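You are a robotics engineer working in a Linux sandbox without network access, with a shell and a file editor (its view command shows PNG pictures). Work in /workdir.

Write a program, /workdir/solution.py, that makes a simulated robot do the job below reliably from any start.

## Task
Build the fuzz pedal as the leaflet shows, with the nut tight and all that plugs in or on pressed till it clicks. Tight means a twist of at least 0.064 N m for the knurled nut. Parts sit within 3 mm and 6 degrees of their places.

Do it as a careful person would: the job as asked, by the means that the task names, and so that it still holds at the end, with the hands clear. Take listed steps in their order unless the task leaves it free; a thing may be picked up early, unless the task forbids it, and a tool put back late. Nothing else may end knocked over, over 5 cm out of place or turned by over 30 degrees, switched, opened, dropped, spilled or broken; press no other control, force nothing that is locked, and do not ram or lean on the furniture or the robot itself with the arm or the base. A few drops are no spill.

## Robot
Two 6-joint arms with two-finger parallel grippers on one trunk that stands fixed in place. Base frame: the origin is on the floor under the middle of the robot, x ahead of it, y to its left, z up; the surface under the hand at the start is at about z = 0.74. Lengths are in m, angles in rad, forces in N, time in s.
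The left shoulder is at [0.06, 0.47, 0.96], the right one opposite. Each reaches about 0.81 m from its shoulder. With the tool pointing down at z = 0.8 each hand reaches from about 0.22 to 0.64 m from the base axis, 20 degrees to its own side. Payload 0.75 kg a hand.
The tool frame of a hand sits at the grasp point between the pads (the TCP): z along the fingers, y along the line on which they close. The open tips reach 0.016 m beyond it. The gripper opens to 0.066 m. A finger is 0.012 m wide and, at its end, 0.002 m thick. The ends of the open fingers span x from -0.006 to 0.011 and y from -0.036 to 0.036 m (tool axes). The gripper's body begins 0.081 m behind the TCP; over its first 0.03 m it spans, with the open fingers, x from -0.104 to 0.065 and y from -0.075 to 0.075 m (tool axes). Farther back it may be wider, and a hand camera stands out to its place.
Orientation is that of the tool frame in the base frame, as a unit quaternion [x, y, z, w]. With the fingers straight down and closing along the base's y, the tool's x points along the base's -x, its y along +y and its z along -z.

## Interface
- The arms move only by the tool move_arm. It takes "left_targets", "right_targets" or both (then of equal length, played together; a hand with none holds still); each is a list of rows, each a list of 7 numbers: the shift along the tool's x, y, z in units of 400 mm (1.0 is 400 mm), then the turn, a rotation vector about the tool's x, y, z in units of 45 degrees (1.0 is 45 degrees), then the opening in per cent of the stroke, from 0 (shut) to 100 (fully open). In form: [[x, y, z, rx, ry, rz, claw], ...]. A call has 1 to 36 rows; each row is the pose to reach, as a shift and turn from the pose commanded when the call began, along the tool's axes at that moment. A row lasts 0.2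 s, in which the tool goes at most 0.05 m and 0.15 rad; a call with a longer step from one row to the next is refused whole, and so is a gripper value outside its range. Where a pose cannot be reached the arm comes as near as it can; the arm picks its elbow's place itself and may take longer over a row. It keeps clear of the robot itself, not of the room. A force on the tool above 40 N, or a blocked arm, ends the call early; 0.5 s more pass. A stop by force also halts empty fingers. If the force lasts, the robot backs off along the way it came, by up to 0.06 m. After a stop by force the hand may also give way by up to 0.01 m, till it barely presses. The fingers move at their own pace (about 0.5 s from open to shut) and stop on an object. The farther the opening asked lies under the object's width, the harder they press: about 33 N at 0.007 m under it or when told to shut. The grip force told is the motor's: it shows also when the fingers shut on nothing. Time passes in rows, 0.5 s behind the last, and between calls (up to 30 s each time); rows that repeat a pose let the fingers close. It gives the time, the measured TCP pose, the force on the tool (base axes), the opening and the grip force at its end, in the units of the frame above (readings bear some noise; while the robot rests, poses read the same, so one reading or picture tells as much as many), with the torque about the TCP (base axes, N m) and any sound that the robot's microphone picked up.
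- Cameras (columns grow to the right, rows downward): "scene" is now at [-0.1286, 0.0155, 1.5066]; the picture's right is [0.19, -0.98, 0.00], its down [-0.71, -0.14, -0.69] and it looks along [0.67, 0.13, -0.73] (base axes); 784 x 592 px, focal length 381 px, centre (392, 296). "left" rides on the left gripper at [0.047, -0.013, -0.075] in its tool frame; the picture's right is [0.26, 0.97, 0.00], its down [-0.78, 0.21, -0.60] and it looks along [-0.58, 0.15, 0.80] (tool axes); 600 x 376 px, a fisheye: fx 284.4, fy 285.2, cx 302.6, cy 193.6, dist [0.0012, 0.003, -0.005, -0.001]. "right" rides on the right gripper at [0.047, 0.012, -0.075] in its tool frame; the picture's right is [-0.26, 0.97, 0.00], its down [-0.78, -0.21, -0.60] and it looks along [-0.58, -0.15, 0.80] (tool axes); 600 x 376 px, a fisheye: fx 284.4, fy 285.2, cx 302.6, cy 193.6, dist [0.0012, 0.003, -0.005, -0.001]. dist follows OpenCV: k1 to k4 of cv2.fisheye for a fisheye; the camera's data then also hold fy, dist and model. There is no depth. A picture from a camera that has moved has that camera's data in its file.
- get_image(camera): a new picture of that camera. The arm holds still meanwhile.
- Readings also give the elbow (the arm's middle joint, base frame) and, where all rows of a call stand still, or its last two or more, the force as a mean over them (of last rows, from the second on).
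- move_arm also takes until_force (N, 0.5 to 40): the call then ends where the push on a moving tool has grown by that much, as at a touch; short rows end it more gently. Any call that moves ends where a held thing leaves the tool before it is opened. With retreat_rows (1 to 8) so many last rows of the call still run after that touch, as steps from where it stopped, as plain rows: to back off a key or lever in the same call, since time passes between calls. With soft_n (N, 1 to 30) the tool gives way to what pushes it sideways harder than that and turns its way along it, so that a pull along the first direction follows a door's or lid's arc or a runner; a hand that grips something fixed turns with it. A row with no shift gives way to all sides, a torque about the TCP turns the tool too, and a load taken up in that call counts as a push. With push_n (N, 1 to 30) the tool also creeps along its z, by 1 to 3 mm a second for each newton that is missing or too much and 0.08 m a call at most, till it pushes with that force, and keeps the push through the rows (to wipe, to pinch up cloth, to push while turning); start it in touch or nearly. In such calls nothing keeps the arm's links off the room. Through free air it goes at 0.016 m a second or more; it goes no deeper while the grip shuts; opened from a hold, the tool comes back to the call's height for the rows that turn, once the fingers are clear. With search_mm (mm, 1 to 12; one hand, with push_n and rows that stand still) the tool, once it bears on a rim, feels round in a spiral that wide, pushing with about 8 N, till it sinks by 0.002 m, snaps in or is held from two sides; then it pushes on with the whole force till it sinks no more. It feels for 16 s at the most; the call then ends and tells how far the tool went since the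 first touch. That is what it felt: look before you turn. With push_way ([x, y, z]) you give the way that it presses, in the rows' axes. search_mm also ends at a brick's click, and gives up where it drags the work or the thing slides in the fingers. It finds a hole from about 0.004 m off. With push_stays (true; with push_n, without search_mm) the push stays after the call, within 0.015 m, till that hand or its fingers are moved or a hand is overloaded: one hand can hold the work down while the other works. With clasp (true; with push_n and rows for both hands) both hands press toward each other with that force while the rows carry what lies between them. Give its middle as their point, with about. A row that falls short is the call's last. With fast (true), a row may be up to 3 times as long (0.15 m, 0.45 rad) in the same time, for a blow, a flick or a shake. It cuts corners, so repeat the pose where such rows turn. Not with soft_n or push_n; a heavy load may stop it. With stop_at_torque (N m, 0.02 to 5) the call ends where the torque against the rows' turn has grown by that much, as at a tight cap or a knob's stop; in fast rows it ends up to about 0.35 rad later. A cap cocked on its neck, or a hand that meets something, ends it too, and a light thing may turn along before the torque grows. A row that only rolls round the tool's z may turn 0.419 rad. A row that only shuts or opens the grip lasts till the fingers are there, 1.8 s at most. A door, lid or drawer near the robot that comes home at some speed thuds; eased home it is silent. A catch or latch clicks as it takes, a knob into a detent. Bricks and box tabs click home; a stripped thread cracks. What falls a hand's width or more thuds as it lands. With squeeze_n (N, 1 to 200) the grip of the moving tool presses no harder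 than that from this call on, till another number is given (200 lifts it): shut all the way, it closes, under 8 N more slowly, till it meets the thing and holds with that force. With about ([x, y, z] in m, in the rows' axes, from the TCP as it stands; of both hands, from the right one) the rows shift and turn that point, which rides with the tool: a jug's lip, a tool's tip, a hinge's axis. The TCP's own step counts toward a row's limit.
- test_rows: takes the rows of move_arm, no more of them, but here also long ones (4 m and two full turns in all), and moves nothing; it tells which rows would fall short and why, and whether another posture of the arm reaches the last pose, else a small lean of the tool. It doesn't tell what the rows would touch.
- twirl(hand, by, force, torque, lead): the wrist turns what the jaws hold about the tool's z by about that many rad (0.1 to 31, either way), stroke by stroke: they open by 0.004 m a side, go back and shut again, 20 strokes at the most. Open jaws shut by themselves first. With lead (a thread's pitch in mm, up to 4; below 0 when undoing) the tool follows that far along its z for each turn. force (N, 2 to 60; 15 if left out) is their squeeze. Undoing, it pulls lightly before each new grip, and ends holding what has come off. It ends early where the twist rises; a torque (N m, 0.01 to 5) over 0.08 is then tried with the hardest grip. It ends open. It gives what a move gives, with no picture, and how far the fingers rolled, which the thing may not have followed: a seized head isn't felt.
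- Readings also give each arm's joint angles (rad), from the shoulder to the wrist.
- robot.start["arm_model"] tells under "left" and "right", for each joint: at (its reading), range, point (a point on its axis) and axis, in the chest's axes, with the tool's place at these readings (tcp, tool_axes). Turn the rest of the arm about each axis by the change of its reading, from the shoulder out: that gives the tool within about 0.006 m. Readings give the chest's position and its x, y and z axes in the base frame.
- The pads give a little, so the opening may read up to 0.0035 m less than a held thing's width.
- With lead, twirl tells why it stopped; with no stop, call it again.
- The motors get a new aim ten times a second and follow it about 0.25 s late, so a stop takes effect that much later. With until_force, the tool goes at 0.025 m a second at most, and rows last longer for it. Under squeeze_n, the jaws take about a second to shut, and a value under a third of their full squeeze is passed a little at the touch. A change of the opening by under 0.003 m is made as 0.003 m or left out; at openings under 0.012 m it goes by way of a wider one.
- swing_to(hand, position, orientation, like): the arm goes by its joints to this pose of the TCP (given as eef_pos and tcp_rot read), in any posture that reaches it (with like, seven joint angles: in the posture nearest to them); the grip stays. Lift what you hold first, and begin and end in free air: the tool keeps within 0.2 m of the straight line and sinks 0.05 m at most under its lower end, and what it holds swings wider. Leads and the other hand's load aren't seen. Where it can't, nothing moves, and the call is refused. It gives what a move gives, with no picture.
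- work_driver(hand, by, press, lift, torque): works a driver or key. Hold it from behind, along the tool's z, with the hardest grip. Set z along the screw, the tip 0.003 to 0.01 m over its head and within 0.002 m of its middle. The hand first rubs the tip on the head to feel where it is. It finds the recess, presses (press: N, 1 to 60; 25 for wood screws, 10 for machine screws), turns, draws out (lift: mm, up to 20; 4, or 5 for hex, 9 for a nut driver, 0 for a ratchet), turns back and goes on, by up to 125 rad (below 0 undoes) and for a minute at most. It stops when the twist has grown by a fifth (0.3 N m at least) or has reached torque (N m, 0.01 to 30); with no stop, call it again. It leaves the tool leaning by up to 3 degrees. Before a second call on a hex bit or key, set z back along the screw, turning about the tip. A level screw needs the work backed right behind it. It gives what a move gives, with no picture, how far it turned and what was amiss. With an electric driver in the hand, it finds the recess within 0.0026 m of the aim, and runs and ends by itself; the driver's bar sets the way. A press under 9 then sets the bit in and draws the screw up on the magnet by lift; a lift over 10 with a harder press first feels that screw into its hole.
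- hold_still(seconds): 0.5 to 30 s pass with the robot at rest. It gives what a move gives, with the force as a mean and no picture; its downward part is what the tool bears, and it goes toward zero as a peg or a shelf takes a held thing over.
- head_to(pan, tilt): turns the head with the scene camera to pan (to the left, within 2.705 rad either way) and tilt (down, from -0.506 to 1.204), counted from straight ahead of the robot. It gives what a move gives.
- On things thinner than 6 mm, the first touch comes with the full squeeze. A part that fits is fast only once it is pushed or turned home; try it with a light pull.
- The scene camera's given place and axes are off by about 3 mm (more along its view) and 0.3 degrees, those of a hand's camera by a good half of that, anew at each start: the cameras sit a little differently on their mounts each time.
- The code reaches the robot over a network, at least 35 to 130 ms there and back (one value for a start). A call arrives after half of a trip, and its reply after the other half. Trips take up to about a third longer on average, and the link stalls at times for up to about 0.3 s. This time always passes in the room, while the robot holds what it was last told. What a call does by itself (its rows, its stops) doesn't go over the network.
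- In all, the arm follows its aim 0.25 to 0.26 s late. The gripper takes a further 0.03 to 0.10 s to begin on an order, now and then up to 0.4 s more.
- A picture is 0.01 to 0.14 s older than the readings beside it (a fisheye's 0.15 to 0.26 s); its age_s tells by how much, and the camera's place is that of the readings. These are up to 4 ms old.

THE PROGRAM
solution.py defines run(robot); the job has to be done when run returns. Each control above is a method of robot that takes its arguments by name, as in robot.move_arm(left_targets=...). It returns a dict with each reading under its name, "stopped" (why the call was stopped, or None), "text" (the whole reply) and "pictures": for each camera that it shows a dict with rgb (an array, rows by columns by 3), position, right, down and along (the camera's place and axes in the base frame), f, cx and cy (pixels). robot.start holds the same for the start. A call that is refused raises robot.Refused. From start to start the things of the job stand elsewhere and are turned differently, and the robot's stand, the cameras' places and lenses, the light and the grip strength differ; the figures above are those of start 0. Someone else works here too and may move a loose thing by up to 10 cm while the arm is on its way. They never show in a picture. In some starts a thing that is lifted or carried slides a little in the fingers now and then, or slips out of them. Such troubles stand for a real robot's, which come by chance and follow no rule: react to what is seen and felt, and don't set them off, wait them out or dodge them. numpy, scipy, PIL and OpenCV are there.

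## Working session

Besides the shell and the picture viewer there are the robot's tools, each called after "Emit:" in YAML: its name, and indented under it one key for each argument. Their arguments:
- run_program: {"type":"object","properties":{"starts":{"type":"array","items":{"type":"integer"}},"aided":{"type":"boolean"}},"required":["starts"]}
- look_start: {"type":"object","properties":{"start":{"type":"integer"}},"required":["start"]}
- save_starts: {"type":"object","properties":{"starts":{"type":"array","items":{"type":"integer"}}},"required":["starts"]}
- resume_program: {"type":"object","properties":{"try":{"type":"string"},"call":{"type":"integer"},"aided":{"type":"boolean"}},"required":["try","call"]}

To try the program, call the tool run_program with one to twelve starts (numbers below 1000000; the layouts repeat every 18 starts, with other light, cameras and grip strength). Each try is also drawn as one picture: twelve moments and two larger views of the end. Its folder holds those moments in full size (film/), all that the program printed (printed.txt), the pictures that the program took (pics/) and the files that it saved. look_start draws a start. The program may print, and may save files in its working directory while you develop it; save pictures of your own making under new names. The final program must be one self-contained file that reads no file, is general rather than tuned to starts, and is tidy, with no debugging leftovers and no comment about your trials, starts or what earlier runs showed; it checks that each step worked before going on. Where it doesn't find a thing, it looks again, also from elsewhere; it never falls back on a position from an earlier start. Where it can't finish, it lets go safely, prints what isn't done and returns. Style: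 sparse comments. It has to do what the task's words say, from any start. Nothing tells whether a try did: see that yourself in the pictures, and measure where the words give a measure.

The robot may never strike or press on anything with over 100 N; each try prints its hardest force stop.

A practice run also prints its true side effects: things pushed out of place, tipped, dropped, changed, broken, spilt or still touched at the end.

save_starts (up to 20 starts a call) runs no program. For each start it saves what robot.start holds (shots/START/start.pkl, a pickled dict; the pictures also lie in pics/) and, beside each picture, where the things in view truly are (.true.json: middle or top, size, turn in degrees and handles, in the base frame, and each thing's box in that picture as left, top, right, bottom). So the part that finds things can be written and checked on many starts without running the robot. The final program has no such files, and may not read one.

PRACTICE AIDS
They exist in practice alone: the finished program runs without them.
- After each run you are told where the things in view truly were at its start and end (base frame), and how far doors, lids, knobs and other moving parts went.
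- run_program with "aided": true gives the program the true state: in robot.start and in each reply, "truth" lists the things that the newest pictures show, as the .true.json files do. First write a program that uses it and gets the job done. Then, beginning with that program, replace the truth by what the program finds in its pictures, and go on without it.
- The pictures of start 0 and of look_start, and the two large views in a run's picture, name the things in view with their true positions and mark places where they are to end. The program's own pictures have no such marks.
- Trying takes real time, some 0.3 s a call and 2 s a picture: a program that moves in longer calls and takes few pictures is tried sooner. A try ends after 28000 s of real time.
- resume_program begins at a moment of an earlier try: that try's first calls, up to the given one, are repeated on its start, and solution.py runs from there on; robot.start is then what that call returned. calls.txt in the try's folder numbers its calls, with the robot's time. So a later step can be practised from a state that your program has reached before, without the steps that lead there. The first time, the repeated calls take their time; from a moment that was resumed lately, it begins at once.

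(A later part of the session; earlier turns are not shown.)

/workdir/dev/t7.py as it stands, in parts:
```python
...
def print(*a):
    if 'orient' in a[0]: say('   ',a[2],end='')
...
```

View /workdir/pics/ends.png

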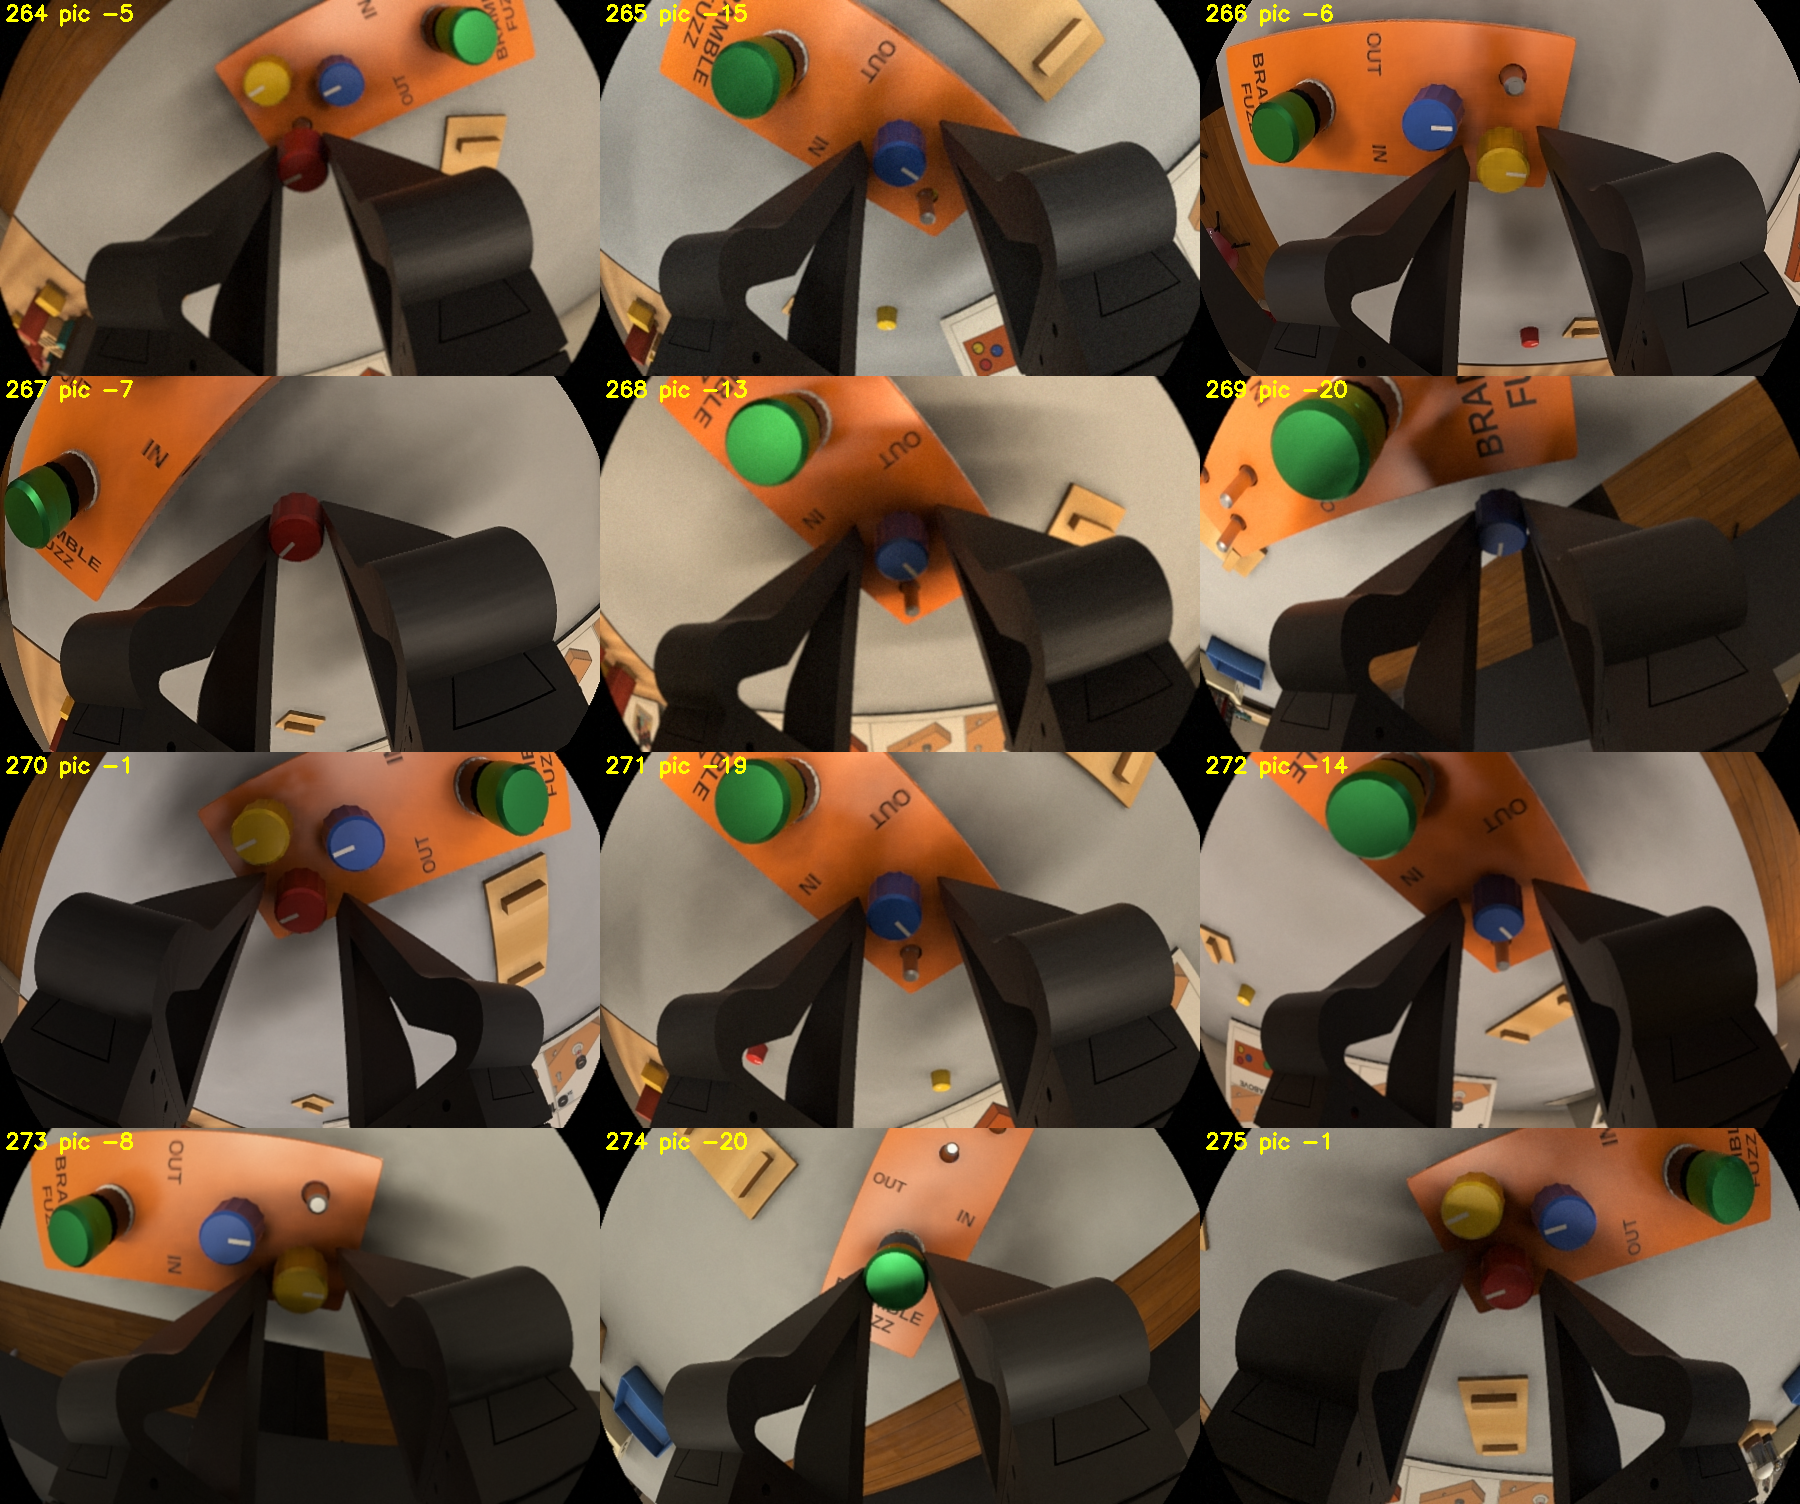

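```bash
cd /workdir && ls runs/089_start264/film | tail -4; python3 - <<'E'
import cv2, glob, os, numpy as np
rows=[]
for s in (264,265):
    d=f'runs/089_start{s}'
    im=cv2.imread(d+'/film.png'); h,w=im.shape[:2]; print(im.shape)
    p=sorted(glob.glob(d+'/pics/*.png'), key=lambda p:int(os.path.basename(p).split('_')[0]))[-1]
    end=im[h-int(w*0.38):]
    last=cv2.imread(p); last=cv2.resize(last,None,fx=end.shape[0]/376*0.7,fy=end.shape[0]/376*0.7)
    last=cv2.copyMakeBorder(last,0,end.shape[0]-last.shape[0],0,0,0)
    rows.append(np.hstack([end,last]))
cv2.imwrite('pics/m.png', np.vstack(rows))
E
```

```text
08_1010s.png
09_1184s.png
10_1458s.png
11_1632s.png
(1000, 1280, 3)
(1000, 1280, 3)
```

View /workdir/pics/m.png

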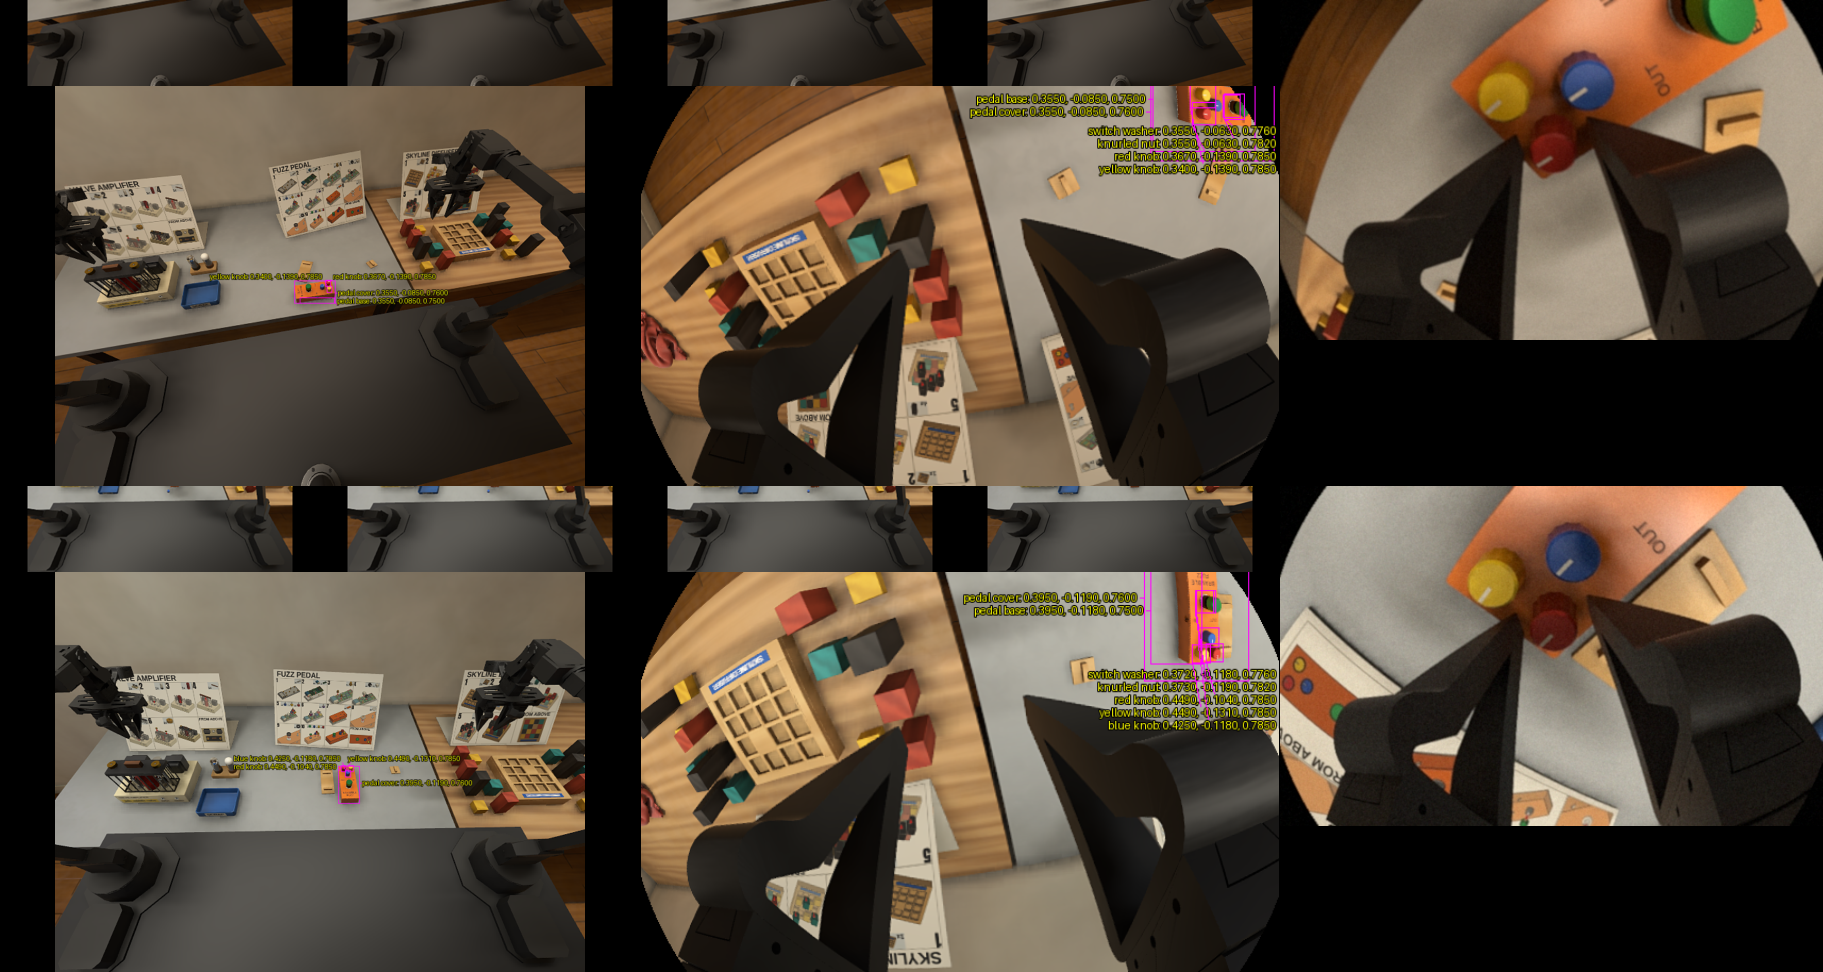

